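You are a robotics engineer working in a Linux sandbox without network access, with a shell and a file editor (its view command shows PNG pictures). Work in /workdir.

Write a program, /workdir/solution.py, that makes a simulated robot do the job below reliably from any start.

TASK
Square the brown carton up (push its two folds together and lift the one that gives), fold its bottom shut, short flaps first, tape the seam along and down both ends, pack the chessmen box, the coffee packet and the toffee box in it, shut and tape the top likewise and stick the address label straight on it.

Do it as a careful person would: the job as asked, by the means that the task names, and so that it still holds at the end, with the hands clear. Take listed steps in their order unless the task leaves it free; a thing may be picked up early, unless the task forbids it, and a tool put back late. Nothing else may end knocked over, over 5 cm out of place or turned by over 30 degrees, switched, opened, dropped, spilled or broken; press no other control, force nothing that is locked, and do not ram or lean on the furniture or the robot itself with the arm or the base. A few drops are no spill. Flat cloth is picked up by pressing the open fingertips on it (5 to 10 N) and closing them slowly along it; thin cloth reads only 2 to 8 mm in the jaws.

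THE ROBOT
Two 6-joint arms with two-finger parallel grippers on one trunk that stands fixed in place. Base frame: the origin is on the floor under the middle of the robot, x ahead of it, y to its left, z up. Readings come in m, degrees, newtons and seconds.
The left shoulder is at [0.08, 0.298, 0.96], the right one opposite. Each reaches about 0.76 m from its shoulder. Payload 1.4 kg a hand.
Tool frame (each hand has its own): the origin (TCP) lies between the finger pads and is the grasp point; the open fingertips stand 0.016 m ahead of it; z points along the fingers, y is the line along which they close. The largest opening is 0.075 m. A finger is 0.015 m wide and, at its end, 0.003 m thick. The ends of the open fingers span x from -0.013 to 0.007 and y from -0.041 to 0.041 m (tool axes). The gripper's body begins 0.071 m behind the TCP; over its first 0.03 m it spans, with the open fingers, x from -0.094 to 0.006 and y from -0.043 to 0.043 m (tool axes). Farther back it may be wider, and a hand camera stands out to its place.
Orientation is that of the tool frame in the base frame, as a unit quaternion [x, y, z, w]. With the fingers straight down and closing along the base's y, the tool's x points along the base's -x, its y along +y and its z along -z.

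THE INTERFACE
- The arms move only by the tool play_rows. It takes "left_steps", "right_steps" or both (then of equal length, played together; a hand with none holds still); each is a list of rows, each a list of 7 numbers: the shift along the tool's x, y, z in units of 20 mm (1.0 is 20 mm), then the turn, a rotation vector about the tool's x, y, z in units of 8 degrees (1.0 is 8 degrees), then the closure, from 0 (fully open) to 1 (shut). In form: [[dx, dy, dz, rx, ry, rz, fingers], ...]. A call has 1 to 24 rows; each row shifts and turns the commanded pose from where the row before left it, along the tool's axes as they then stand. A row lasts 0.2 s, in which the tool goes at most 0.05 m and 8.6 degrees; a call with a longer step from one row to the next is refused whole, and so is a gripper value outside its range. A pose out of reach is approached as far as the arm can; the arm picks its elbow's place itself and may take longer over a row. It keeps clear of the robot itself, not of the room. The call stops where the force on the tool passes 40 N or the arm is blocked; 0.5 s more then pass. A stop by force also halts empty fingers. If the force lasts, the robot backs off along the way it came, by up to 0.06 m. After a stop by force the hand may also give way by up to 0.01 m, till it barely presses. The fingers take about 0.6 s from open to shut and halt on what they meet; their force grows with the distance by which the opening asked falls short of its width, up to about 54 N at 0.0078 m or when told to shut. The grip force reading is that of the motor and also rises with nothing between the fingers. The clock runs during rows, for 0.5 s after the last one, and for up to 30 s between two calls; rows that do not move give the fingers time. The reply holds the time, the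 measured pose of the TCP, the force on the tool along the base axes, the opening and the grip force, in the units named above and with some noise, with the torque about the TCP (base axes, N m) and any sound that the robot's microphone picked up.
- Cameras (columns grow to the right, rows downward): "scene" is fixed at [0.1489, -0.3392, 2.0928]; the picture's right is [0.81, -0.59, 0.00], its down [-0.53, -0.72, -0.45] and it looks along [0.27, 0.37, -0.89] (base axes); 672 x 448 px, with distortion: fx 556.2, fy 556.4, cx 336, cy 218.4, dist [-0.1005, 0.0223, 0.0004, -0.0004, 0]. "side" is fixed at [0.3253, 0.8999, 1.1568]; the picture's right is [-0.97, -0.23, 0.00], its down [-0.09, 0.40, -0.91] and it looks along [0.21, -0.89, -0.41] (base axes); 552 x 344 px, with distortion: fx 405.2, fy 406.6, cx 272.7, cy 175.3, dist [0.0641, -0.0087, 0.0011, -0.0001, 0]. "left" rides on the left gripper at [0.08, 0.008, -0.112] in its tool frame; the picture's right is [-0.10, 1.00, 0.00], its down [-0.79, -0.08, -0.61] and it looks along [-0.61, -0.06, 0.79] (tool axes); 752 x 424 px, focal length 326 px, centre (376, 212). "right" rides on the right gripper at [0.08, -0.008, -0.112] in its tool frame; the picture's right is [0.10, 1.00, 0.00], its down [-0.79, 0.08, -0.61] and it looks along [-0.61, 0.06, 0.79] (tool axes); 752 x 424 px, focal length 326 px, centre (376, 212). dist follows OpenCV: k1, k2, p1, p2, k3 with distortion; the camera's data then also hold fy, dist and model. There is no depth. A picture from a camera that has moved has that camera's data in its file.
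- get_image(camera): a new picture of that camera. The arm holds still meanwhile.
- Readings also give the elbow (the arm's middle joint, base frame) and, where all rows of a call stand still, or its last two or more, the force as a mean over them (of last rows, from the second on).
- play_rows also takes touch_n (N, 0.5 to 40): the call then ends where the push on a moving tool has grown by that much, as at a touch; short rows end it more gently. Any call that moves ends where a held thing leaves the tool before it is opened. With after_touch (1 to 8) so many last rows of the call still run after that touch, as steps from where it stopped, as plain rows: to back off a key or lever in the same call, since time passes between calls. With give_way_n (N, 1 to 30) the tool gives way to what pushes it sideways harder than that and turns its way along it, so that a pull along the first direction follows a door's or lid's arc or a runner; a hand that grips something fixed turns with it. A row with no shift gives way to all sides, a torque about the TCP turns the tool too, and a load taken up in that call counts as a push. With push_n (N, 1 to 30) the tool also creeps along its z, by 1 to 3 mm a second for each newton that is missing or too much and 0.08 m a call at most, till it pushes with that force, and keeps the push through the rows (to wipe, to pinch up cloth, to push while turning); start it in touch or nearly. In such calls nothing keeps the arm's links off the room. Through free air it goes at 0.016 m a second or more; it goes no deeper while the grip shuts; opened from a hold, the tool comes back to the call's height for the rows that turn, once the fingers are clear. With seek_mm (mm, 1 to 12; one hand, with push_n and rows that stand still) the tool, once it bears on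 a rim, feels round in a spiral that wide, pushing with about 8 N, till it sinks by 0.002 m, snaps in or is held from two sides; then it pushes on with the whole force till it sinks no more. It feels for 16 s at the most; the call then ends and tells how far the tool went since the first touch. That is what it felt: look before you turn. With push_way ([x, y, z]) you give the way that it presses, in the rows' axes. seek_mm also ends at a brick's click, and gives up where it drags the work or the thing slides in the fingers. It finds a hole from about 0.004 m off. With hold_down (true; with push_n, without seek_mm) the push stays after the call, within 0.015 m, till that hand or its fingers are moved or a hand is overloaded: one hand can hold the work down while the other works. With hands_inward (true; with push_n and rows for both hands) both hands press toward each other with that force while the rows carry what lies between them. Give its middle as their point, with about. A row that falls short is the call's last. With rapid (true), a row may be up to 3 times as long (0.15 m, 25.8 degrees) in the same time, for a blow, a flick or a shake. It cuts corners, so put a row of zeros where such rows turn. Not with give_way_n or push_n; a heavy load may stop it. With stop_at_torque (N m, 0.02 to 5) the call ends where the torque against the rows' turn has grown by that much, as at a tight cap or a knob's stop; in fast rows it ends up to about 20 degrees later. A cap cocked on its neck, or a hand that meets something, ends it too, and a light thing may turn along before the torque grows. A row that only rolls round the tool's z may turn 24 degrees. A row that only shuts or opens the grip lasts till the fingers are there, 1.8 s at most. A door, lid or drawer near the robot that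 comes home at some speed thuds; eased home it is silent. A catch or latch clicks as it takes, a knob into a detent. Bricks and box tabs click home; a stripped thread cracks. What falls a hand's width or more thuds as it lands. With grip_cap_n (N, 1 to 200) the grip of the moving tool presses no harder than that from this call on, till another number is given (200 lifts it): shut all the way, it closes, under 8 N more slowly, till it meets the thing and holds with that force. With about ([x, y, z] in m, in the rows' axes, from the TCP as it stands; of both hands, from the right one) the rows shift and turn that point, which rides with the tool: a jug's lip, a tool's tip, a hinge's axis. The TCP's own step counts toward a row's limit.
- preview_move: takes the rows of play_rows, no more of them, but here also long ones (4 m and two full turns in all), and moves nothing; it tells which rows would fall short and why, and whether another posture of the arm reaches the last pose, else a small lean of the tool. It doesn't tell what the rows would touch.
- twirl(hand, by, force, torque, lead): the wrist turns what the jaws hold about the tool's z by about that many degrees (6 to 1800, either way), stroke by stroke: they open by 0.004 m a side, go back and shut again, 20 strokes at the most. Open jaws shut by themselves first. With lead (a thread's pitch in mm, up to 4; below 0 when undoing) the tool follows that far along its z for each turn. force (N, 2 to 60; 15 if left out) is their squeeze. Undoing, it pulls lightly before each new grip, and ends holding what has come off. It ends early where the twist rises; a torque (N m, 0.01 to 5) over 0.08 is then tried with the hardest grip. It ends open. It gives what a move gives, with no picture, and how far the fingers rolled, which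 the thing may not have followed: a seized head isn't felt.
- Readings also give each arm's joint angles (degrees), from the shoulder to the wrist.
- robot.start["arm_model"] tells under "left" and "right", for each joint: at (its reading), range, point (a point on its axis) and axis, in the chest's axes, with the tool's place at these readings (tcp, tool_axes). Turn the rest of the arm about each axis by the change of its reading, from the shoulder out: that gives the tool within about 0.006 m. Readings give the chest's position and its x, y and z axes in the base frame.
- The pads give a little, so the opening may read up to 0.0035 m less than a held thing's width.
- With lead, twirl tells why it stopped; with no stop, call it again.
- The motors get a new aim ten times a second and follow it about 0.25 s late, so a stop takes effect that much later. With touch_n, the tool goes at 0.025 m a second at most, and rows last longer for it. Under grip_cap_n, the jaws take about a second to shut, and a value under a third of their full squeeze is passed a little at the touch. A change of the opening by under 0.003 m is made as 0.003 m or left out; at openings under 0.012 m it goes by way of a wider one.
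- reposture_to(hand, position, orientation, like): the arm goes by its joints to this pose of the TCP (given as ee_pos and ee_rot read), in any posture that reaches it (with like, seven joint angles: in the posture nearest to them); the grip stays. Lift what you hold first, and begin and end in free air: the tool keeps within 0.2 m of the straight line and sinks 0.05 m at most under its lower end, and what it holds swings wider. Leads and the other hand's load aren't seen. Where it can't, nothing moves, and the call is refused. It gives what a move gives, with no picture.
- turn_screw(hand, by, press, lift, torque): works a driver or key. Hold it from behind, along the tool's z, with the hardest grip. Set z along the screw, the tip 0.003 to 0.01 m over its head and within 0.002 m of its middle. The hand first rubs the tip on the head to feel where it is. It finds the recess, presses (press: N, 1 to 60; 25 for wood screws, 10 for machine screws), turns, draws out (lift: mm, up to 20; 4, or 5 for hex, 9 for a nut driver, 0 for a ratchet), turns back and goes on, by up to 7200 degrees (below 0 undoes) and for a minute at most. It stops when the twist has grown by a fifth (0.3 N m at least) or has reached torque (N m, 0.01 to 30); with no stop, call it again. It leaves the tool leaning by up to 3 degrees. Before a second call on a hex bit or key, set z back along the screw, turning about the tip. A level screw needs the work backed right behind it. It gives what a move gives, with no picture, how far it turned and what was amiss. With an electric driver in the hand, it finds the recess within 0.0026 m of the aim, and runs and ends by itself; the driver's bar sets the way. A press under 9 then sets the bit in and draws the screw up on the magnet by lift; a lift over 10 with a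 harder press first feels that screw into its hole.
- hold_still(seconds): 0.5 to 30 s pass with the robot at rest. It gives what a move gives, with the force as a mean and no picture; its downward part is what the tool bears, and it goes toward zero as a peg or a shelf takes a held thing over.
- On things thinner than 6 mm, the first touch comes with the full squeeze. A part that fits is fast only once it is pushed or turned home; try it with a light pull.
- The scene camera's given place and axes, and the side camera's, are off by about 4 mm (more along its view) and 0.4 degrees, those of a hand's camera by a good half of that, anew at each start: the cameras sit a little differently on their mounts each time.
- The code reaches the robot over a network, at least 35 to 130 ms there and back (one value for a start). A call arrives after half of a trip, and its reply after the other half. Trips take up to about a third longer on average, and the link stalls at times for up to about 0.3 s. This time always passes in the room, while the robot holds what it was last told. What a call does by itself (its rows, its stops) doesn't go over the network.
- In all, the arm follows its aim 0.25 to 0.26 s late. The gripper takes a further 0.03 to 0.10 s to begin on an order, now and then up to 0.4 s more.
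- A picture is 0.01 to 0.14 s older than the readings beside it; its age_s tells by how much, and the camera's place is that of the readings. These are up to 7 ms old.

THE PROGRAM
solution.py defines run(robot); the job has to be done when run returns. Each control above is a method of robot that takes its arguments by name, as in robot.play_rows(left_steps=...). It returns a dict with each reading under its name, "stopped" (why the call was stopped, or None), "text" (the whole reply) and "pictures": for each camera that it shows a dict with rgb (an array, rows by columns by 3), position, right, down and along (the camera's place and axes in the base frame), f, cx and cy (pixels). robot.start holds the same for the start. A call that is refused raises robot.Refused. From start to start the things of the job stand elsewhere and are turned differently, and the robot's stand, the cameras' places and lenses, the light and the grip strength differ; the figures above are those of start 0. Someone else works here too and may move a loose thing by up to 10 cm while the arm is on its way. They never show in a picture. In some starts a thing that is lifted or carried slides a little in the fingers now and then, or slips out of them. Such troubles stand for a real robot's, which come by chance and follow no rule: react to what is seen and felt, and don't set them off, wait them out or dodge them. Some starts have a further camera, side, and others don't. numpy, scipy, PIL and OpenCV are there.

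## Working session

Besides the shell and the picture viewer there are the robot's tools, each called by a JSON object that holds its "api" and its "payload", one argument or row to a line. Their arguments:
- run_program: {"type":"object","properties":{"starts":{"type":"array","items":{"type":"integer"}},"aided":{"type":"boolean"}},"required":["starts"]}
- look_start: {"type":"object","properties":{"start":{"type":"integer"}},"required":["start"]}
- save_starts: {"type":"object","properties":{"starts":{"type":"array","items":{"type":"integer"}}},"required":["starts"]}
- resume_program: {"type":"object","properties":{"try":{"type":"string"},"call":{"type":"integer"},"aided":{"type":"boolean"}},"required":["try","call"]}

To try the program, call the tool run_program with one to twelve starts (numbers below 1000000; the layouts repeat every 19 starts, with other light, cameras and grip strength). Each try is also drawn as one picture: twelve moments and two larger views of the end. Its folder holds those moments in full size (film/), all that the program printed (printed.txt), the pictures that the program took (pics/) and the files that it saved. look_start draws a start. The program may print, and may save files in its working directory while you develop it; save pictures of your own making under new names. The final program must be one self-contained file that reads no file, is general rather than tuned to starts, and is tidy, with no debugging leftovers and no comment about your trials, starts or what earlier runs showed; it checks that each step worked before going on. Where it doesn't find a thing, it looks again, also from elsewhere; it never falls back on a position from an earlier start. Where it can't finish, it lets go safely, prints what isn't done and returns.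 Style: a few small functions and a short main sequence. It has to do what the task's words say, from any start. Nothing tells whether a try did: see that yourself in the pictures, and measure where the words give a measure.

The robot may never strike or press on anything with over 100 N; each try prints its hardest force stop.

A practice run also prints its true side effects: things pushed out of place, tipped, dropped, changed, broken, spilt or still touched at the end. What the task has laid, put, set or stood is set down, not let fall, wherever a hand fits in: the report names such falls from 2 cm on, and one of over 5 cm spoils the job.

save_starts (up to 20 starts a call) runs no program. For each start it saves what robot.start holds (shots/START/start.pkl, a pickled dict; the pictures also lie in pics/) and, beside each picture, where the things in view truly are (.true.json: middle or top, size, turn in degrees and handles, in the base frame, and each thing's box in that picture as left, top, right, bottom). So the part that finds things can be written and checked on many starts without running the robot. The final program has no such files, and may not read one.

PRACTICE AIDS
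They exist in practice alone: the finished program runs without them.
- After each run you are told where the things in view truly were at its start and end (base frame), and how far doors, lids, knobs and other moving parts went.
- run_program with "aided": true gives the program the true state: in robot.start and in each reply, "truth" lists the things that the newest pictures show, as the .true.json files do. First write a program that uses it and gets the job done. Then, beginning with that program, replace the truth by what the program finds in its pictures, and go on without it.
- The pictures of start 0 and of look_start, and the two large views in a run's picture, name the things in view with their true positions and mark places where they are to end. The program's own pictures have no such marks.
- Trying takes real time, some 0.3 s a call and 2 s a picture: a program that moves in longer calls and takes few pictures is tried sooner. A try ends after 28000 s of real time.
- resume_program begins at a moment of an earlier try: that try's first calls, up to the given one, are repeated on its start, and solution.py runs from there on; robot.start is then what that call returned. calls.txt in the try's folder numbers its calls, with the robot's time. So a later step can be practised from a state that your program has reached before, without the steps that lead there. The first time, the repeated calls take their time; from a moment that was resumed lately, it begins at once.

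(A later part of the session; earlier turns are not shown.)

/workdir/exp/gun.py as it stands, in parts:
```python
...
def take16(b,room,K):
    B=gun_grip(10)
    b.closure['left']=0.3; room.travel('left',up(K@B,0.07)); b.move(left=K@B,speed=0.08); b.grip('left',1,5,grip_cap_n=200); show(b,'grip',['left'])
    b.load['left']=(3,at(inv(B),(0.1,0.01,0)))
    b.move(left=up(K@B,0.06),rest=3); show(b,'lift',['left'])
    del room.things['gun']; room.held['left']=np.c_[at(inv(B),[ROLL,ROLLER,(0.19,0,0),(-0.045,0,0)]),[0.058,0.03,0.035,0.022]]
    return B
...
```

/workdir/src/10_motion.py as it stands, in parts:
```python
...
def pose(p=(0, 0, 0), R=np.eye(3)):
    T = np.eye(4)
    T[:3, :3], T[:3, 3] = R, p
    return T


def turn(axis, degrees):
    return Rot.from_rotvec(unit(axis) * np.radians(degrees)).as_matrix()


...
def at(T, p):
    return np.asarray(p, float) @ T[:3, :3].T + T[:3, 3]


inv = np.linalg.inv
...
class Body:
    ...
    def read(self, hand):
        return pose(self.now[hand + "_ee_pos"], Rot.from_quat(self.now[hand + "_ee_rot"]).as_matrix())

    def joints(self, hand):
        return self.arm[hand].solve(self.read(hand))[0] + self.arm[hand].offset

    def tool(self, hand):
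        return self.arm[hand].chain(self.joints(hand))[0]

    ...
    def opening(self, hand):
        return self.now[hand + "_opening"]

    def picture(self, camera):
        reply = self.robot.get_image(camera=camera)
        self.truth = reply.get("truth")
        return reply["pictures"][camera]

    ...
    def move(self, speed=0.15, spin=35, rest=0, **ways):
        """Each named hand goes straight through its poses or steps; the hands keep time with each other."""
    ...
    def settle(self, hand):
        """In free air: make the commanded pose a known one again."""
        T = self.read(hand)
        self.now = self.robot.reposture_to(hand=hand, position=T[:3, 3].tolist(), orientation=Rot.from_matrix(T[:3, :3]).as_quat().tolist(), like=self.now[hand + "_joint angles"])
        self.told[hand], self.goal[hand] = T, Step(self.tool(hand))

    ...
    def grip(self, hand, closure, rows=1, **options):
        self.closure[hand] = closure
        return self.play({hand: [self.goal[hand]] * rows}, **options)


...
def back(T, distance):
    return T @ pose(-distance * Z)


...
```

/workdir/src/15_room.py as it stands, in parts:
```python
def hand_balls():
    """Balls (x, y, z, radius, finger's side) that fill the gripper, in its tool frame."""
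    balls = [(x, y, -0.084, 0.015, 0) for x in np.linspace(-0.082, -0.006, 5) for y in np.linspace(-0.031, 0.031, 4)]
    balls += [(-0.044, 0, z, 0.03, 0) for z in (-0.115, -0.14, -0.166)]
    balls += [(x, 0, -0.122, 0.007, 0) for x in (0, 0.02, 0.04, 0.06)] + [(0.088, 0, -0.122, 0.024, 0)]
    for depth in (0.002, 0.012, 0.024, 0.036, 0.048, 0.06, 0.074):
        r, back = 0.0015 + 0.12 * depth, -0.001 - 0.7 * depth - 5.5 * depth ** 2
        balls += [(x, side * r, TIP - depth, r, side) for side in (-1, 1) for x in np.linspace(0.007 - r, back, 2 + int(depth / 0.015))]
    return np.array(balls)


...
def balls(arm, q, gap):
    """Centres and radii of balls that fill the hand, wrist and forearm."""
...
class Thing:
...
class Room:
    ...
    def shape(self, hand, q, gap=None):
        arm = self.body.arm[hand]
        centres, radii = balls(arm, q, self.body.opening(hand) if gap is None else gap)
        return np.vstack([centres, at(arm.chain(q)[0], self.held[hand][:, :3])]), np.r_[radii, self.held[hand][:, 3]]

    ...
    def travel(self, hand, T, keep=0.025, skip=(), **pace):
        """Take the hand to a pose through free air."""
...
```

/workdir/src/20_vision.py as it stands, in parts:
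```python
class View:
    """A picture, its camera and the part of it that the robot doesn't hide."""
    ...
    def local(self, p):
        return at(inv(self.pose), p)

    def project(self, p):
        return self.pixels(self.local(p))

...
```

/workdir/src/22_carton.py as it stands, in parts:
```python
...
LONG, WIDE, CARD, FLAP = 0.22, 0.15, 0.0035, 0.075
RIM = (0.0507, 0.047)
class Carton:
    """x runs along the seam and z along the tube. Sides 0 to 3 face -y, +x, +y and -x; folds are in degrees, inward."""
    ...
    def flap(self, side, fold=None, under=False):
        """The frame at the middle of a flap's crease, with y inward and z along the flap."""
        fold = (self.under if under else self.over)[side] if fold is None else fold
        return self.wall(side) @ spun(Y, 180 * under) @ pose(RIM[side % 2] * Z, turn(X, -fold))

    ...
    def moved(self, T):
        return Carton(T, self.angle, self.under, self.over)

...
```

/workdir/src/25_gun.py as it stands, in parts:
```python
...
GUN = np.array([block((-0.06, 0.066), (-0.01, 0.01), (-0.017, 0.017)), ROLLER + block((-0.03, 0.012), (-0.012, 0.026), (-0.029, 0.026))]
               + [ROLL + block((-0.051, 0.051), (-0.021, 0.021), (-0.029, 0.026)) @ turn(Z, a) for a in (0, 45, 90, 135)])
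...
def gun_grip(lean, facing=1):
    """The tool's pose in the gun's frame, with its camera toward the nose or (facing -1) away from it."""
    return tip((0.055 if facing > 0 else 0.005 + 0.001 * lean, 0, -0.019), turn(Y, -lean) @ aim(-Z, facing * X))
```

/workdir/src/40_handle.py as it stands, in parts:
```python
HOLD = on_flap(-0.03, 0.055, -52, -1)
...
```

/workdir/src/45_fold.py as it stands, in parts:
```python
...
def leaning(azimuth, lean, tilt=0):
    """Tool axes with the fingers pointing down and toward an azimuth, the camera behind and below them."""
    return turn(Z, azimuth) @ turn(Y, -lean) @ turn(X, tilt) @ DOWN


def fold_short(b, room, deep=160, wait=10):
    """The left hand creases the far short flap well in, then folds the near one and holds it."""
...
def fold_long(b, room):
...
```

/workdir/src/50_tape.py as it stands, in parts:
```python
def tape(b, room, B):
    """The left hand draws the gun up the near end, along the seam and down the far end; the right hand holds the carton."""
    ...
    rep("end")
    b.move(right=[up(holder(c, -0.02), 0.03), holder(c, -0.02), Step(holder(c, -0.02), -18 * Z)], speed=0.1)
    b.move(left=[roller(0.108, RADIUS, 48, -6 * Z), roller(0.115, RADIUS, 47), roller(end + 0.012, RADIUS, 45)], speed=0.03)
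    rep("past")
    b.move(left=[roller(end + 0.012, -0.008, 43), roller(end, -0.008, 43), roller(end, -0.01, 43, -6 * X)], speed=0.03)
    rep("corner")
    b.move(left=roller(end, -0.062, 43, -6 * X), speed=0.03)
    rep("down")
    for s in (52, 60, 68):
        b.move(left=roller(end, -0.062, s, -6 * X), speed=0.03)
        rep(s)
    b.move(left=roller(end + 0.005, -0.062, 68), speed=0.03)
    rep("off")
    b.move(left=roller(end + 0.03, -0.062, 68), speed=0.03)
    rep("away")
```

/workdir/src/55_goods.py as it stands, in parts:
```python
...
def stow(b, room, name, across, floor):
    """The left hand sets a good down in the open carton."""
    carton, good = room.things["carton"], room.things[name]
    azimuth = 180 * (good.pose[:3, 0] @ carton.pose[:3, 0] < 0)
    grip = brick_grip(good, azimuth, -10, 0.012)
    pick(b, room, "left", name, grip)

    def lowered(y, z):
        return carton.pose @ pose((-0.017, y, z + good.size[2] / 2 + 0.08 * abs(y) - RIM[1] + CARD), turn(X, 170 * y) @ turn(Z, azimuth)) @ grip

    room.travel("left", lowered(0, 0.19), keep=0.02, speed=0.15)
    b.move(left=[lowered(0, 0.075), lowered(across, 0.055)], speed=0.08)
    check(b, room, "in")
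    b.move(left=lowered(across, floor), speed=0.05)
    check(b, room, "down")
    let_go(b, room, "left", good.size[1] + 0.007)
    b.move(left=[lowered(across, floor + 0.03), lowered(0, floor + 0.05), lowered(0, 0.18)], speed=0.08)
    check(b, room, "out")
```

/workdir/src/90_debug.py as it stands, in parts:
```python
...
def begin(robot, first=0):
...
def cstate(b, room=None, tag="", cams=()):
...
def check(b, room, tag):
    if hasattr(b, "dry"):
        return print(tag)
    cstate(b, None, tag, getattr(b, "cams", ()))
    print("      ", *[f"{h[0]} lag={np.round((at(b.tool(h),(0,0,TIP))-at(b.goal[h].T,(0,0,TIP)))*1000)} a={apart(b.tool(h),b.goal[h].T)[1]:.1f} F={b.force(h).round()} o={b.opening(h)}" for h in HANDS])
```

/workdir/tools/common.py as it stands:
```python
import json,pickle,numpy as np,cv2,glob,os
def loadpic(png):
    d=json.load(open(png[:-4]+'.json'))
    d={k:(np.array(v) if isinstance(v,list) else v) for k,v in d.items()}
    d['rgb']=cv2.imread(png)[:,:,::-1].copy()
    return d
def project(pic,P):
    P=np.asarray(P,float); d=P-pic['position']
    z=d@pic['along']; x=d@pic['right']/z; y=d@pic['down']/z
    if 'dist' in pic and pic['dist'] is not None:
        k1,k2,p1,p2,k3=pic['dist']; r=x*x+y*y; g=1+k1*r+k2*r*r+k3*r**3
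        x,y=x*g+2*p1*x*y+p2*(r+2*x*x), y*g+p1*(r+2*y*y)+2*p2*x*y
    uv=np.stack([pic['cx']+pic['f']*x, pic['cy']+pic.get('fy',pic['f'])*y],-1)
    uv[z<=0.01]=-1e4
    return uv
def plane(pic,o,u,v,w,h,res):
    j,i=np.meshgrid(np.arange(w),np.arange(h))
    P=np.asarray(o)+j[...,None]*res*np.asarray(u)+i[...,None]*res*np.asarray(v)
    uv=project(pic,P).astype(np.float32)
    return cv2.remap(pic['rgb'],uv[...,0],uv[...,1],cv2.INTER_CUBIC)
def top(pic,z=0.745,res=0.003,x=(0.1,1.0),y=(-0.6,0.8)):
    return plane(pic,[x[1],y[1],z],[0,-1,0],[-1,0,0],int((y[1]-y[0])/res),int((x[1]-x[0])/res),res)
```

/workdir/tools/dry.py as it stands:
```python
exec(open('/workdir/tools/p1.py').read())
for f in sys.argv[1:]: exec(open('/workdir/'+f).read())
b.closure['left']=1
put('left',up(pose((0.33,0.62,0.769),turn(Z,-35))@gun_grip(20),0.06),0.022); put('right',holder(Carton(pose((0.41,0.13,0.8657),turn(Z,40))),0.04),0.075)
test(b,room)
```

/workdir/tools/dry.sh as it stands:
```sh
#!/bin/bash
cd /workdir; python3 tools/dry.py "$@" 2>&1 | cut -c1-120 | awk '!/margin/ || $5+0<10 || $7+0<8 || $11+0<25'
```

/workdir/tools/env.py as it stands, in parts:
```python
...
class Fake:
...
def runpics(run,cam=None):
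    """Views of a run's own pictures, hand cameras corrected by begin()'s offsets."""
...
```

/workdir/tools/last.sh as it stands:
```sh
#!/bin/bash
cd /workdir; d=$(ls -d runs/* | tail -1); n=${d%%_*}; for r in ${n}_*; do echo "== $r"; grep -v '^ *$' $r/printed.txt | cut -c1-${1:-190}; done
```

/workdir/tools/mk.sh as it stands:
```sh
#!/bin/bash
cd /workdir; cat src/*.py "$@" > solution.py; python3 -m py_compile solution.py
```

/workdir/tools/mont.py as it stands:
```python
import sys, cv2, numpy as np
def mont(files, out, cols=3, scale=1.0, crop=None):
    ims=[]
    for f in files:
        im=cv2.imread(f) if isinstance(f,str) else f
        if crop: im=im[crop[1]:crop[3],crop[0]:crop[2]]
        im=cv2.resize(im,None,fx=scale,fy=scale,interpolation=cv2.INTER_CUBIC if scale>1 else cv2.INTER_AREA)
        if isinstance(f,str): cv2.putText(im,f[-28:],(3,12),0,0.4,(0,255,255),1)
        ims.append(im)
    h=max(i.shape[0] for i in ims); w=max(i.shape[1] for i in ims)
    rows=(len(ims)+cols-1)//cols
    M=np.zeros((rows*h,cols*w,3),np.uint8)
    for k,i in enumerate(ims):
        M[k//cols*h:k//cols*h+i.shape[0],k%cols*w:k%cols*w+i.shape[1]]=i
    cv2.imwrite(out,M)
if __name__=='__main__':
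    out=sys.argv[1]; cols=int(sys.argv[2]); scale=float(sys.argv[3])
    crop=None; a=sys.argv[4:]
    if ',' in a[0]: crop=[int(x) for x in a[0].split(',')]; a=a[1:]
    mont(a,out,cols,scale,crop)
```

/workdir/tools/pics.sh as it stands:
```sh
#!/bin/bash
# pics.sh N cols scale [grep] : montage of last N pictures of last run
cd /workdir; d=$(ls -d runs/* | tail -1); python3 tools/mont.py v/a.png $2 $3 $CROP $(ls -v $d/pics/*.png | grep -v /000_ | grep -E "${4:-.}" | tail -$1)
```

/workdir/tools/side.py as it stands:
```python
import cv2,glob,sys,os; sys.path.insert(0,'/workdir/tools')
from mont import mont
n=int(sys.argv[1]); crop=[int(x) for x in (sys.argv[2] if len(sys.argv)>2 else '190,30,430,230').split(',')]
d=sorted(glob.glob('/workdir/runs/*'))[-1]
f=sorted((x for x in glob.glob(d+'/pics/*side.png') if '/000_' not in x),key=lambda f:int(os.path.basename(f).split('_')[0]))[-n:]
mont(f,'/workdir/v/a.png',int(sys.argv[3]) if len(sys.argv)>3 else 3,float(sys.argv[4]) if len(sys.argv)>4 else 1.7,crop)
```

```bash
cd /workdir; tools/last.sh 150; tools/pics.sh 4 2 1 'side|scene'
```

```text
== runs/056_start16
slid #132 c=[0.375 0.256 0.795] yaw=49 z=[0.01 0.02 1.  ] a=90 un=[90.  0. 90. 90.] ov=[0. 1. 1. 0.]
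       l lag=[-0. -0. -0.] a=0.0 F=[0. 0. 1.] o=0.0 r lag=[0. 0. 1.] a=0.3 F=[-4. -7. -1.] o=0.0025
   chose [0.92 1.  ] right
picked #138 r tip=[ 0.5271 -0.2262  0.7579] lag=[-0.9 -0.2  0.3] a=0.4 F=[ 2.8 -0.1  0.5] o=0.0547 m=33
lifted #139 r tip=[ 0.5287 -0.2258  0.7821] lag=[ 0.7  0.2 -0.6] a=0.3 F=[ 0.1 -0.9 -2.7] o=0.0547 m=33
    chessmen box [0.469, 0.093, 0.761] 48.0 0
 #147 c=[0.375 0.256 0.793] yaw=48 z=[ 0. -0.  1.] a=90 un=[90. 90. 90. 90.] ov=[ 0.  1.  1. -0.]
picked #150 l tip=[0.4749 0.1001 0.7606] lag=[-0.3  0.3  0.3] a=0.2 F=[ 4.3 -0.8  3.1] o=0.0547 m=25
lifted #151 l tip=[0.4746 0.1002 0.7841] lag=[-0.6  0.3 -1.1] a=0.3 F=[-0.2  0.3 -2.8] o=0.0547 m=21
in #154 c=[0.374 0.261 0.793] yaw=50 z=[-0. -0.  1.] a=90 un=[90. 90. 90. 90.] ov=[ 0.  1.  0. -0.]
       l lag=[-0. -1.  2.] a=0.3 F=[ 3. -1. -3.] o=0.0547 r lag=[1. 1. 0.] a=0.3 F=[ 1. -1. -0.] o=0.0749
down #156 c=[0.374 0.262 0.796] yaw=50 z=[0.02 0.01 1.  ] a=90 un=[90. 90. 90. 90.] ov=[ 0. -1.  0. -0.]
       l lag=[13. -0.  2.] a=2.9 F=[-4.  1.  6.] o=0.0547 r lag=[1. 1. 0.] a=0.3 F=[ 1. -1.  0.] o=0.0749
out #159 c=[0.372 0.263 0.793] yaw=50 z=[ 0. -0.  1.] a=90 un=[90. 90. 90. 90.] ov=[ 0. -1.  0. -0.]
       l lag=[-0.  0. -2.] a=0.4 F=[-1.  1. -2.] o=0.0619 r lag=[1. 1. 0.] a=0.3 F=[ 0. -0. -0.] o=0.0749
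    chessmen box [0.348, 0.271, 0.768] 48.0 0
   chose [0.71 0.81] right
picked #164 r tip=[ 0.6647 -0.3209  0.755 ] lag=[-0.1 -0.6 -0.7] a=0.3 F=[-2.2 -0.1 -0.3] o=0.0554 m=58
lifted #165 r tip=[ 0.6677 -0.3203  0.7821] lag=[3.  0.  1.4] a=0.7 F=[ 0.7 -0.7 -3.7] o=0.0554 m=57
    coffee packet [0.469, 0.091, 0.76] 49.0 0
 #173 c=[0.372 0.263 0.793] yaw=50 z=[ 0. -0.  1.] a=90 un=[90. 90. 90. 90.] ov=[ 0. -1.  0. -0.]
picked #176 l tip=[0.4742 0.0973 0.7584] lag=[-0.8 -0.7  0.1] a=0.2 F=[ 0.1 -0.1  0.3] o=0.0554 m=26
lifted #177 l tip=[0.4747 0.0967 0.7832] lag=[-0.4 -1.2 -0.1] a=0.4 F=[ 0.9 -0.1 -2.5] o=0.0554 m=22
in #180 c=[0.378 0.262 0.793] yaw=48 z=[-0. -0.  1.] a=90 un=[90. 90. 90. 90.] ov=[-1. -1.  0. -0.]
       l lag=[-1. -1.  2.] a=0.3 F=[-4.  2. -1.] o=0.0554 r lag=[ 1.  1. -0.] a=0.2 F=[0. 1. 0.] o=0.0749
down #182 c=[0.379 0.261 0.793] yaw=48 z=[-0. -0.  1.] a=90 un=[90. 90. 90. 90.] ov=[-2. -1.  0. -0.]
       l lag=[-1. -1.  3.] a=0.3 F=[1. 1. 1.] o=0.0554 r lag=[ 1.  1. -0.] a=0.2 F=[2. 0. 0.] o=0.0749
out #185 c=[0.381 0.259 0.793] yaw=48 z=[-0.  0.  1.] a=90 un=[90. 90. 90. 90.] ov=[-2. -1.  0. -0.]
       l lag=[-0. -1.  0.] a=0.2 F=[ 0.  0. -3.] o=0.0634 r lag=[ 1.  1. -0.] a=0.2 F=[ 1. -0.  1.] o=0.0749
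    coffee packet [0.391, 0.227, 0.767] 49.0 0
   chose [0.31 0.41] right
picked #190 r tip=[0.6045 0.0184 0.7496] lag=[-1.   0.2 -0.1] a=0.4 F=[-5.8 -2.7  0.8] o=0.049 m=12
lifted #191 r tip=[0.6079 0.02   0.7769] lag=[2.4 1.8 2.2] a=0.8 F=[ 3.7  2.2 -2.3] o=0.049 m=10
    toffee box [0.469, 0.092, 0.757] 48.0 0
 #199 c=[0.381 0.259 0.793] yaw=48 z=[ 0. -0.  1.] a=90 un=[90. 90. 90. 90.] ov=[-2. -1.  0. -0.]
picked #202 l tip=[0.4751 0.0973 0.7532] lag=[-0.  -1.5  1. ] a=0.1 F=[-3.6  1.6  1. ] o=0.0493 m=26
lifted #203 l tip=[0.4746 0.0966 0.7783] lag=[-0.6 -2.2  1.1] a=0.2 F=[ 0.4  0.6 -3.3] o=0.0493 m=22
in #206 c=[0.381 0.259 0.793] yaw=48 z=[-0. -0.  1.] a=90 un=[90. 90. 90. 90.] ov=[-2. -1.  0. -0.]
       l lag=[-1. -1.  3.] a=0.1 F=[-1. -0.  0.] o=0.0493 r lag=[0. 0. 1.] a=0.3 F=[ 1.  0. -0.] o=0.0749
down #208 c=[0.382 0.258 0.793] yaw=48 z=[-0. -0.  1.] a=90 un=[90. 90. 90. 90.] ov=[-2. -1.  0. -0.]
       l lag=[-1. -2.  3.] a=0.1 F=[ 1. -0. -0.] o=0.0493 r lag=[-0. -0.  1.] a=0.3 F=[0. 1. 0.] o=0.0749
out #211 c=[0.381 0.259 0.793] yaw=48 z=[-0.  0.  1.] a=90 un=[90. 90. 90. 90.] ov=[-2. -1.  0. -0.]
       l lag=[-0. -1. -1.] a=0.1 F=[-2. -0. -2.] o=0.0572 r lag=[-0. -0.  1.] a=0.3 F=[ 0. -1. -0.] o=0.0749
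    toffee box [0.373, 0.244, 0.806] 48.0 3
```

```bash
cd /workdir; ls runs/056_start16/pics/*side.png | sort -V | tail -14 | tr '\n' ' ' | sed 's/runs.056_start16.pics.//g'; f=$(ls runs/056_start16/pics/*side.png | sort -V | tail -12 | sed -n '1p;2p;5p'); python3 - $f <<'E'
import sys; sys.path.insert(0,'/workdir/tools')
from mont import mont
mont(sys.argv[1:],'/workdir/v/a.png',3,2.0,[190,10,440,250])
E
```

```text
163_side.png 182_side.png 190_side.png 192_side.png 195_side.png 210_side.png 217_side.png 219_side.png 223_side.png 237_side.png 244_side.png 246_side.png 250_side.png 
```

View /workdir/v/a.png

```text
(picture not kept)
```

```bash
cd /workdir; cat > /tmp/s.py <<'E'
exec(open('/workdir/tools/env.py').read())
P=runpics('056','side'); b=begin(Fake(16)); ims=[]
for p in P:
    if not any(k in p['file'] for k in ('/190_','/192_','/219_')): continue
    v=View(p); b.now=p['now']; T=b.tool('left'); s=3
    im=cv2.resize(p['rgb'][:,:,::-1],None,fx=s,fy=s,interpolation=cv2.INTER_CUBIC)
    C,r=balls(b.arm['left'],b.joints('left'),b.opening('left'))
    for c,rr in list(zip(C,r))[20:28]+[(at(T,(0.08,0.008,-0.112)),0.002)]:
        u=(v.project(c)+.5)*s; cv2.circle(im,tuple(u.astype(int)),int(rr*v.focal[0]/v.local(c)[2]*s),(0,255,0),1)
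    ims.append(im[30*s:230*s,250*s:440*s])
cv2.imwrite('/workdir/v/a.png',np.hstack(ims))
E
python3 /tmp/s.py
```

```text
(no output)
```

View /workdir/v/a.png

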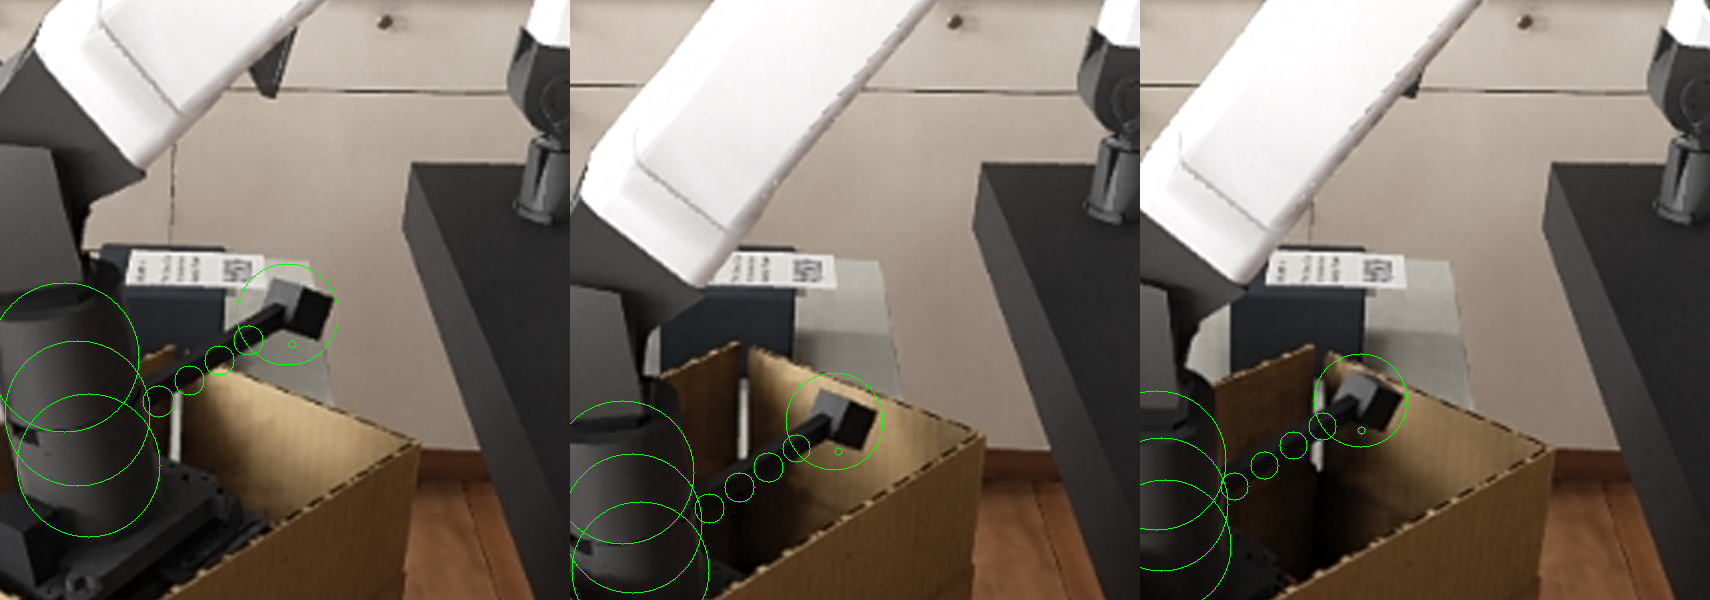

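```bash
cd /workdir; python3 - <<'E'
import re
s=open('src/55_goods.py').read()
s=s.replace("-10, 0.012)","-10, 0.008)").replace("pose((-0.017, y, z + good.size[2] / 2 + 0.08 * abs(y) - RIM[1] + CARD), turn(X, 170 * y)","pose((-0.02, y, z + good.size[2] / 2 + 0.08 * abs(y) - RIM[1]), turn(X, 200 * y)")
open('src/55_goods.py','w').write(s)
s=open('src/10_motion.py').read()
s=s.replace("[(x, 0, -0.122, 0.007, 0) for x in (0, 0.02, 0.04, 0.06)] + [(0.088, 0, -0.122, 0.024, 0)]","[(x, 0, -0.126, 0.007, 0) for x in (0, 0.02, 0.04, 0.06)] + [(0.09, 0, -0.126, 0.021, 0)]")
open('src/10_motion.py','w').write(s)
s=open('src/15_room.py').read()
s=s.replace("[(x, 0, -0.122, 0.007, 0) for x in (0, 0.02, 0.04, 0.06)] + [(0.088, 0, -0.122, 0.024, 0)]","[(x, 0, -0.126, 0.007, 0) for x in (0, 0.02, 0.04, 0.06)] + [(0.09, 0, -0.126, 0.021, 0)]")
open('src/15_room.py','w').write(s)
E
cat > exp/e22.py <<'E'
FIRST=213
def test(b,room):
    K=pose((0.33,0.62,0.769),turn(Z,-35)); room.things['gun']=Thing(K,GUN)
    for n in ('chess','coffee','toffee'): del room.things[n]
    c=room.things['carton']=Carton(pose((0.381,0.259,0.793),turn(Z,48)),90,[90]*4,[0]*4)
    dry=hasattr(b,'dry')
    if dry: put('right',pose((0.3,-0.3,0.97),leaning(0,10)))
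    else: b.settle('left'); b.settle('right')
    b.closure['right']=0.5
    room.travel('right',back(c.flap(0,0)@HOLD,0.06)); b.move(right=c.flap(0,0)@HOLD,speed=0.08); b.grip('right',1,4,grip_cap_n=200)
    c=room.things['carton']=c.moved(pose((0.40,0.13,0.793),turn(Z,48)))
    b.move(right=c.flap(0,0)@HOLD,speed=0.08); check(b,room,'slid')
    if not dry: cstate(b,room,'',('scene','side'))
    fold_short(b,room); fold_long(b,room)
    B=take16(b,room,K)
    if not dry: cstate(b,room,'',('side',))
    tape(b,room,B)
E
tools/dry.sh exp/gun.py exp/e22.py
```

```text
     right rows 9 margin 67@8 room -11@0 carton cam other 327@0 
slid
     left rows 15 margin 18@0 room 55@14 carton finger other 24@0 
gripped
rolled
free
flap 1
     left rows 16 margin 22@1 room 44@15 carton finger other 22@7 
     left rows 16 margin 34@8 room 0@15 carton body other 25@11 
flap 3
     left rows 5 margin 40@4 room 2@0 carton finger other 34@0 
     right rows 15 margin 48@5 room -2@14 carton body other 110@0 
astride
     right rows 14 margin 54@0 room -2@0 carton body other 26@13 
flap 2
again
     right rows 8 margin 53@7 room -1@0 carton body other 111@5 
     right rows 3 margin 53@0 room 5@0 carton finger other 153@0 
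     right rows 11 margin 46@10 room 3@1 carton finger other 107@8 
rolled
flap 0
held
     left rows 5 margin 24@0 room 3@0 gun finger other 364@0 
grip
lift
     left rows 47 margin 13@37 room 7@46 carton arm other 24@45 [100. -35. 113.  33. 161.  32.]
     left rows 10 margin 17@5 room -18@4 carton arm other 25@0 
     left rows 8 margin 18@0 room -18@6 carton arm other 30@0 
up
     left rows 19 margin 25@0 room -18@11 carton arm other 27@14 
top
     left rows 33 margin 28@0 room -19@22 carton arm other 83@10 
end
     left rows 15 margin 24@14 room -18@2 carton arm other 45@0 
past
     left rows 9 margin 23@4 room -18@6 carton arm other 84@6 
corner
     left rows 9 margin 24@0 room -18@0 carton arm other 85@5 
down
     left rows 5 margin 25@0 room -24@4 carton arm other 74@4 
52
     left rows 5 margin 28@0 room -31@4 carton arm other 58@4 
60
     left rows 5 margin 32@0 room -37@3 carton arm other 42@4 
68
     left rows 3 margin 35@2 room -37@0 carton arm other 43@0 
off
     left rows 5 margin 33@4 room -28@0 carton arm other 51@0 
away
```

```bash
cd /workdir; sed -i 's/for s in (52, 60, 68):/for s in (55,):/; s/-0.062, 68)/-0.062, 55)/' src/50_tape.py; tools/mk.sh exp/gun.py exp/e22.py
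```

```text
(no output)
```

{"api": "resume_program", "payload": {
  "try": "056_start16",
  "call": 213,
  "aided": true
}}

```text
start 16: the program ran to its end; ended at 585 s after 58 calls; force stops 0; side effects: parcel back top is still touched; parcel front top is still touched; parcel gun is still touched; picture: runs/057_start16/film.png
truly, at the start (base frame, m): brown carton middle [0.425, 0.19, 0.742], turned -90.0 degrees; chessmen box middle [0.528, -0.234, 0.761], turned 90.0 degrees; brown carton inside top [0.38, 0.19, 0.818], turned -90.0 degrees; coffee packet middle [0.655, -0.317, 0.76], turned -19.0 degrees; toffee box middle [0.601, 0.009, 0.757], turned 64.0 degrees; address label middle [0.355, -0.255, 0.815], turned -90.0 degrees; brown carton front bottom flap middle [0.336, 0.19, 0.742], turned to 0.0 degrees (shut 90.0, open 0.0); brown carton back bottom flap middle [0.336, 0.04, 0.751], turned to 0.0 degrees (shut 90.0, open 0.0); brown carton left bottom flap middle [0.34, 0.225, 0.748], turned to 0.0 degrees (shut 90.0, open 0.0); brown carton right bottom flap middle [0.34, 0.005, 0.744], turned to -0.0 degrees (shut 90.0, open 0.0); brown carton back wall middle [0.425, 0.04, 0.751], turned to 178.0 degrees (shut 90.0, open 0.0); brown carton left wall middle [0.425, 0.225, 0.748], turned to 2.0 degrees (shut 90.0, open 0.0); brown carton right wall middle [0.425, 0.005, 0.744], turned to 2.0 degrees (shut 90.0, open 0.0); brown carton front top flap middle [0.514, 0.19, 0.742], turned to 0.0 degrees (shut 90.0, open 0.0); brown carton back top flap middle [0.514, 0.04, 0.751], turned to 0.0 degrees (shut 90.0, open 0.0); brown carton left top flap middle [0.51, 0.225, 0.748], turned to 0.0 degrees (shut 90.0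, open 0.0)
truly, at the end (base frame, m): brown carton middle [0.454, 0.094, 0.792], turned -131.0 degrees; address label middle [0.355, -0.255, 0.815], turned -90.0 degrees; brown carton front top flap middle [0.425, 0.119, 0.843], turned to 90.3 degrees (shut 90.0, open 0.0); brown carton right top flap middle [0.348, 0.088, 0.839], turned to 90.0 degrees (shut 90.0, open 0.0); brown carton back top flap middle [0.367, 0.169, 0.843], turned to 90.3 degrees (shut 90.0, open 0.0); red tape gun middle [0.526, 0.282, 0.974], turned -133.0 degrees; brown carton left top flap middle [0.444, 0.2, 0.834], turned to 97.5 degrees (shut 90.0, open 0.0); brown carton right wall middle [0.323, 0.059, 0.792], turned to 89.7 degrees (shut 90.0, open 0.0); brown carton back wall middle [0.338, 0.194, 0.792], turned to 90.3 degrees (shut 90.0, open 0.0); brown carton back bottom flap middle [0.367, 0.169, 0.742], turned to 90.0 degrees (shut 90.0, open 0.0); brown carton left bottom flap middle [0.444, 0.199, 0.745], turned to 89.7 degrees (shut 90.0, open 0.0); brown carton left wall middle [0.469, 0.228, 0.792], turned to 89.7 degrees (shut 90.0, open 0.0); leaflet middle [0.809, 0.115, 0.873], turned -90.0 degrees; label feeder middle [0.381, -0.255, 0.777], turned -90.0 degrees
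truly, parts that move: brown carton front bottom flap turns from 90 (shut) to 0 (open) degrees: 0 at the start, 0 to 90.3 on the way, 90.2 at the end; brown carton back bottom flap turns from 90 (shut) to 0 (open) degrees: 0 at the start, 0 to 90.3 on the way, 90 at the end; brown carton left bottom flap turns from 90 (shut) to 0 (open) degrees: 0 at the start, 0 to 89.9 on the way, 89.7 at the end; brown carton right bottom flap turns from 90 (shut) to 0 (open) degrees: -0 at the start, -0 to 89.9 on the way, 89.7 at the end; brown carton back wall turns from 90 (shut) to 0 (open) degrees: 178 at the start, 90.2 to 178 on the way, 90.3 at the end; brown carton left wall turns from 90 (shut) to 0 (open) degrees: 2 at the start, 2 to 89.8 on the way, 89.7 at the end; brown carton right wall turns from 90 (shut) to 0 (open) degrees: 2 at the start, 2 to 89.8 on the way, 89.7 at the end; brown carton front top flap turns from 90 (shut) to 0 (open) degrees: 0 at the start, -10.4 to 90.3 on the way, 90.3 at the end
```

```bash
cd /workdir; tools/last.sh 150 | grep -v "^  *l lag"
```

```text
== runs/057_start16
slid #219 c=[0.394 0.138 0.793] yaw=48 z=[-0.  0.  1.] a=90 un=[90.  0. 90. 90.] ov=[-1. -1.  0. -0.]
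 #221 c=[0.394 0.138 0.793] yaw=48 z=[-0.  0.  1.] a=90 un=[90. 90. 90. 90.] ov=[-1. -1.  0. -0.]
gripped #224 c=[0.394 0.137 0.793] yaw=48 z=[ 0. -0.  1.] a=90 un=[90. 90. 90. 90.] ov=[-1.  1.  0. -0.]
rolled #225 c=[0.394 0.138 0.793] yaw=49 z=[-0.  0.  1.] a=90 un=[90. 90. 90. 90.] ov=[-10.  50.   0.  -0.]
free #228 c=[0.395 0.138 0.793] yaw=48 z=[ 0. -0.  1.] a=90 un=[90. 90. 90. 90.] ov=[ 0. 22.  0. -0.]
flap 1 #230 c=[0.39  0.139 0.793] yaw=50 z=[0. 0. 1.] a=90 un=[90. 90. 90. 90.] ov=[-10. 160.   0.  -0.]
flap 3 #234 c=[0.393 0.14  0.792] yaw=48 z=[ 0. -0.  1.] a=90 un=[90. 90. 90. 90.] ov=[-0. 98.  0. 97.]
astride #238 c=[0.395 0.144 0.792] yaw=49 z=[ 0. -0.  1.] a=90 un=[90. 90. 90. 90.] ov=[ 0. 98.  0. 90.]
flap 2 #239 c=[0.395 0.144 0.792] yaw=49 z=[0. 0. 1.] a=90 un=[90. 90. 90. 90.] ov=[ 1. 98. 90. 90.]
again #241 c=[0.395 0.144 0.792] yaw=49 z=[0. 0. 1.] a=90 un=[90. 90. 90. 90.] ov=[ 1. 98. 90. 92.]
rolled #244 c=[0.395 0.144 0.792] yaw=49 z=[ 0. -0.  1.] a=90 un=[90. 90. 90. 90.] ov=[50. 98. 90. 90.]
flap 0 #249 c=[0.396 0.144 0.792] yaw=49 z=[ 0. -0.  1.] a=90 un=[90. 90. 90. 90.] ov=[90. 98. 90. 90.]
held #250 c=[0.396 0.144 0.792] yaw=49 z=[ 0. -0.  1.] a=90 un=[90. 90. 90. 90.] ov=[90. 98. 90. 90.]
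grip #254 l tip=[0.3749 0.5878 0.7498] lag=[-0.1 -0.7 -0.2] a=0.2 F=[-0.7 -0.5  0.4] o=0.022 m=24
lift #255 l tip=[0.3733 0.5877 0.8076] lag=[-1.8 -0.8 -2.4] a=0.6 F=[ 0.8 -0.4 -5.7] o=0.022 m=24
 #256 c=[0.396 0.144 0.792] yaw=49 z=[ 0. -0.  1.] a=90 un=[90. 90. 90. 90.] ov=[90. 98. 90. 90.]
up # 260 [-120.    6.  -13.] [-2. -1. -9.] snap, rip, rip
top # 261 [-96.   6.   4.] [-0. -1. 10.] rip
end # 264 [92.  2.  4.] [-4.  2.  5.] rip, rip
past # 266 [142.  -1.  10.] [-7.  2. -3.] rip
corner # 267 [122.   1. -11.] [ 5.  2. -2.] rip
down # 268 [118. -11. -20.] [16.  0. 23.] 
55 # 269 [118. -17. -19.] [14.  3. 24.] 
off # 270 [127. -19. -20.] [ 2.  3. 22.] 
away # 271 [136. -13. -23.] [-1. -3. 16.] 
```

```bash
cd /workdir; ls runs/057_start16/pics | sort -V | grep png | tail -8; python3 - <<'E'
import cv2
im=cv2.imread('/workdir/runs/057_start16/film.png'); print(im.shape); h=im.shape[0]
cv2.imwrite('/workdir/v/a.png',im[int(h*0.58):])
E
grep -E "^(up|top|end|past|corner|down|52|60) " runs/050_start16/printed.txt
```

```text
255_scene.png
262_scene.png
263_side.png
301_side.png
(1000, 1280, 3)
up # 71 [-119.    5.  -12.] [-3. -1. -8.] rip, rip
top # 73 [-97.   2.   6.] [-1.  1.  8.] rip
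end # 77 [86.  2.  6.] [-5.  4.  5.] rip, rip
past # 80 [142.  -2.   9.] [-2.  1. -4.] rip
corner # 82 [125.   0. -11.] [10. -1. -2.] rip
down # 84 [125.   0. -65.] [ 6.  1. -2.] rip
52 # 86 [126.   0. -64.] [13. -2. -1.] snap
60 # 88 [133.  -4. -59.] [12. -1.  2.] 
```

View /workdir/v/a.png

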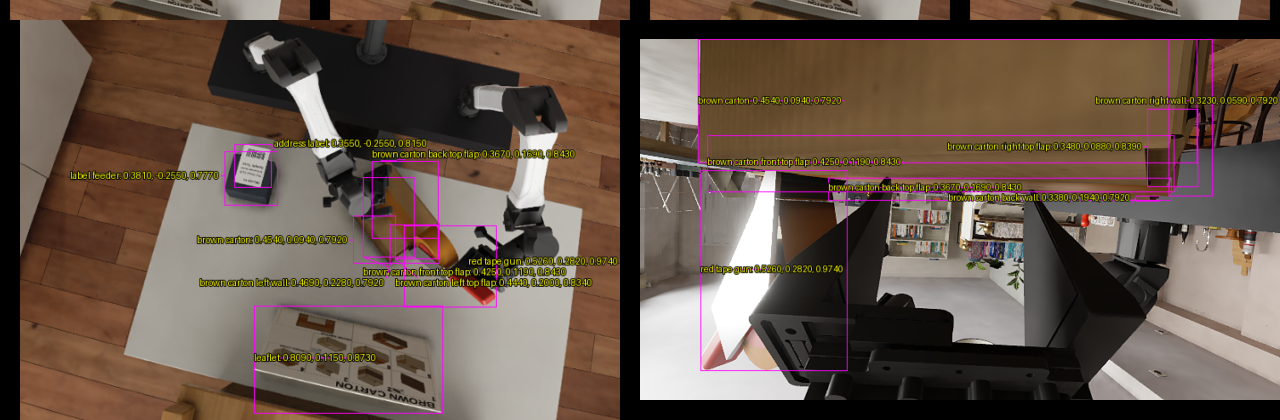

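```bash
cd /workdir; cat > /tmp/s.py <<'E'
exec(open('/workdir/tools/env.py').read())
b=begin(Fake(16)); C=pose((0.396,0.144,0.792+RIM[0]+CARD),turn(Z,49))
for run in ('051','055','056','057'):
  for r in pickle.load(open(glob.glob(f'/workdir/runs/{run}*/log.pkl')[0],'rb')):
    if r.get('heard'): print(run,r['n'],r['heard'])
    if run=='057' and r['n']>252 and 'left_ee_pos' in r:
        b.now=r; G=b.tool('left')@inv(gun_grip(10))
        for t in r.get('truth') or []:
            if 'gun' in t['name']:
                print(r['n'],'true',(at(inv(C),t['centre'])*1000).round(),t['yaw'],t.get('tilt'),[(at(inv(C),h if not isinstance(h,dict) else h['centre'])*1000).round() for h in t.get('handles',[])],'believed',(at(inv(C)@G,[(0.093,0.017,0),(0,0,0)])*1000).round().tolist())
E
python3 /tmp/s.py; cat > exp/e23.py <<'E'
FIRST=268
def test(b,room):
    for c in ('side','scene','left','right'): b.picture(c)
E
tools/mk.sh exp/e23.py
```

```text
253 true [343. 272. -77.] -35.0 0 [array([317., 363., -77.])] believed [[342.0, 270.0, -76.0], [316.0, 361.0, -77.0]]
254 true [343. 272. -77.] -35.0 0 [array([317., 363., -77.])] believed [[342.0, 271.0, -77.0], [315.0, 362.0, -78.0]]
255 true [342. 273. -21.] -35.0 1 [array([315., 364., -20.])] believed [[341.0, 272.0, -20.0], [314.0, 363.0, -19.0]]
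257 true [-37.  43. 261.] -168.0 70 [array([  7.,  29., 344.])] believed [[-33.0, 44.0, 258.0], [13.0, 29.0, 339.0]]
258 true [-187.   -1.   86.] -138.0 90 [array([-164.,   -2.,  178.])] believed [[-185.0, -1.0, 86.0], [-159.0, -3.0, 177.0]]
057 259 rip
259 true [-163.   -1.   86.] -134.0 90 [array([-138.,   -2.,  177.])] believed [[-157.0, -1.0, 84.0], [-132.0, -2.0, 175.0]]
057 260 snap, rip, rip
260 true [-164.    1.  131.] -140.0 89 [array([-138.,   -1.,  222.])] believed [[-157.0, 1.0, 129.0], [-131.0, -1.0, 220.0]]
057 261 rip
261 true [-105.   -1.  160.] -129.0 90 [array([-61.,   0., 245.])] believed [[-103.0, 1.0, 151.0], [-58.0, -1.0, 234.0]]
262 true [-104.   -1.  160.] -129.0 90 [array([-61.,   0., 245.])] believed [[-102.0, 1.0, 151.0], [-58.0, -1.0, 234.0]]
057 263 rip, rip, rip, rip
263 true [ 66.  -1. 154.] -132.0 89 [array([136.,  -2., 219.])] believed [[70.0, 2.0, 145.0], [138.0, 0.0, 210.0]]
057 264 rip, rip
264 true [139.  -3. 151.] -130.0 90 [array([213.,  -2., 211.])] believed [[142.0, 1.0, 142.0], [214.0, 0.0, 202.0]]
265 true [139.  -3. 151.] -131.0 90 [array([213.,  -2., 211.])] believed [[142.0, 0.0, 142.0], [215.0, 0.0, 202.0]]
057 266 rip
266 true [201.  -6. 152.] -129.0 91 [array([278.,  -3., 207.])] believed [[202.0, -1.0, 145.0], [278.0, -0.0, 200.0]]
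057 267 rip
267 true [193.  -3. 126.] -130.0 90 [array([273.,  -2., 178.])] believed [[189.0, -0.0, 119.0], [269.0, -1.0, 170.0]]
268 true [206.  -4. 117.] -131.0 90 [array([290.,  -3., 161.])] believed [[197.0, -4.0, 103.0], [281.0, 0.0, 146.0]]
269 true [175.  -5. 135.] -131.0 90 [array([248.,  -6., 197.])] believed [[168.0, -7.0, 119.0], [240.0, -1.0, 180.0]]
270 true [176.  -6. 134.] -132.0 90 [array([249.,  -7., 196.])] believed [[173.0, -8.0, 119.0], [244.0, -1.0, 181.0]]
271 true [189.  -8. 128.] -133.0 90 [array([266., -11., 183.])] believed [[190.0, -6.0, 114.0], [264.0, -3.0, 172.0]]
```

{"api": "resume_program", "payload": {
  "try": "057_start16",
  "call": 268,
  "aided": true
}}

```text
start 16: the program ran to its end; ended at 581 s after 4 calls; force stops 0; side effects: parcel back top is still touched; parcel front top is still touched; parcel gun is still touched; picture: runs/058_start16/film.png
truly, at the start (base frame, m): brown carton middle [0.425, 0.19, 0.742], turned -90.0 degrees; chessmen box middle [0.528, -0.234, 0.761], turned 90.0 degrees; brown carton inside top [0.38, 0.19, 0.818], turned -90.0 degrees; coffee packet middle [0.655, -0.317, 0.76], turned -19.0 degrees; toffee box middle [0.601, 0.009, 0.757], turned 64.0 degrees; address label middle [0.355, -0.255, 0.815], turned -90.0 degrees; brown carton front bottom flap middle [0.336, 0.19, 0.742], turned to 0.0 degrees (shut 90.0, open 0.0); brown carton back bottom flap middle [0.336, 0.04, 0.751], turned to 0.0 degrees (shut 90.0, open 0.0); brown carton left bottom flap middle [0.34, 0.225, 0.748], turned to 0.0 degrees (shut 90.0, open 0.0); brown carton right bottom flap middle [0.34, 0.005, 0.744], turned to -0.0 degrees (shut 90.0, open 0.0); brown carton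 back wall middle [0.425, 0.04, 0.751], turned to 178.0 degrees (shut 90.0, open 0.0); brown carton left wall middle [0.425, 0.225, 0.748], turned to 2.0 degrees (shut 90.0, open 0.0); brown carton right wall middle [0.425, 0.005, 0.744], turned to 2.0 degrees (shut 90.0, open 0.0); brown carton front top flap middle [0.514, 0.19, 0.742], turned to 0.0 degrees (shut 90.0, open 0.0); brown carton back top flap middle [0.514, 0.04, 0.751], turned to 0.0 degrees (shut 90.0, open 0.0); brown carton left top flap middle [0.51, 0.225, 0.748], turned to 0.0 degrees (shut 90.0, open 0.0)
truly, at the end (base frame, m): brown carton middle [0.454, 0.094, 0.792], turned -131.0 degrees; address label middle [0.355, -0.255, 0.815], turned -90.0 degrees; brown carton front top flap middle [0.425, 0.119, 0.843], turned to 90.3 degrees (shut 90.0, open 0.0); brown carton right top flap middle [0.348, 0.088, 0.839], turned to 90.0 degrees (shut 90.0, open 0.0); brown carton back top flap middle [0.367, 0.169, 0.843], turned to 90.3 degrees (shut 90.0, open 0.0); red tape gun middle [0.534, 0.297, 0.963], turned -131.0 degrees; brown carton left top flap middle [0.444, 0.2, 0.834], turned to 97.5 degrees (shut 90.0, open 0.0); brown carton right wall middle [0.323, 0.059, 0.792], turned to 89.7 degrees (shut 90.0, open 0.0); brown carton back wall middle [0.338, 0.194, 0.792], turned to 90.3 degrees (shut 90.0, open 0.0); brown carton left wall middle [0.469, 0.228, 0.792], turned to 89.7 degrees (shut 90.0, open 0.0); leaflet middle [0.809, 0.115, 0.873], turned -90.0 degrees; label feeder middle [0.381, -0.255, 0.777], turned -90.0 degrees
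truly, parts that move: brown carton front bottom flap turns from 90 (shut) to 0 (open) degrees: 0 at the start, 0 to 0 on the way, 0 at the end; brown carton back bottom flap turns from 90 (shut) to 0 (open) degrees: 0 at the start, 0 to 90.2 on the way, 90 at the end; brown carton left bottom flap turns from 90 (shut) to 0 (open) degrees: 0 at the start, 0 to 89.9 on the way, 89.7 at the end; brown carton right bottom flap turns from 90 (shut) to 0 (open) degrees: -0 at the start, -0 to 89.9 on the way, 89.7 at the end; brown carton back wall turns from 90 (shut) to 0 (open) degrees: 178 at the start, 90.2 to 178 on the way, 90.3 at the end; brown carton left wall turns from 90 (shut) to 0 (open) degrees: 2 at the start, 2 to 89.8 on the way, 89.7 at the end; brown carton right wall turns from 90 (shut) to 0 (open) degrees: 2 at the start, 2 to 89.8 on the way, 89.7 at the end; brown carton front top flap turns from 90 (shut) to 0 (open) degrees: 0 at the start, -10.4 to 90.3 on the way, 90.3 at the end
```

```bash
cd /workdir; python3 tools/side.py 1 170,40,420,230 1 4
```

```text
(no output)
```

View /workdir/v/a.png

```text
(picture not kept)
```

```bash
cd /workdir; python3 - <<'E'
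import cv2,glob,numpy as np
g=lambda c:cv2.imread(sorted(glob.glob(f'/workdir/runs/058_start16/pics/3*_{c}.png'))[-1])
a=cv2.resize(g('scene')[130:300,300:500],None,fx=3.5,fy=3.5,interpolation=cv2.INTER_CUBIC)
r=cv2.resize(g('right'),(1055,595))
cv2.imwrite('/workdir/v/a.png',np.hstack([a,r]))
E
grep -n "^26[0-1]\|^259" runs/057_start16/calls.txt | cut -c1-200
```

```text
259:259 550.2 s play_rows
260:260 552.4 s play_rows
261:261 556.8 s play_rows
```

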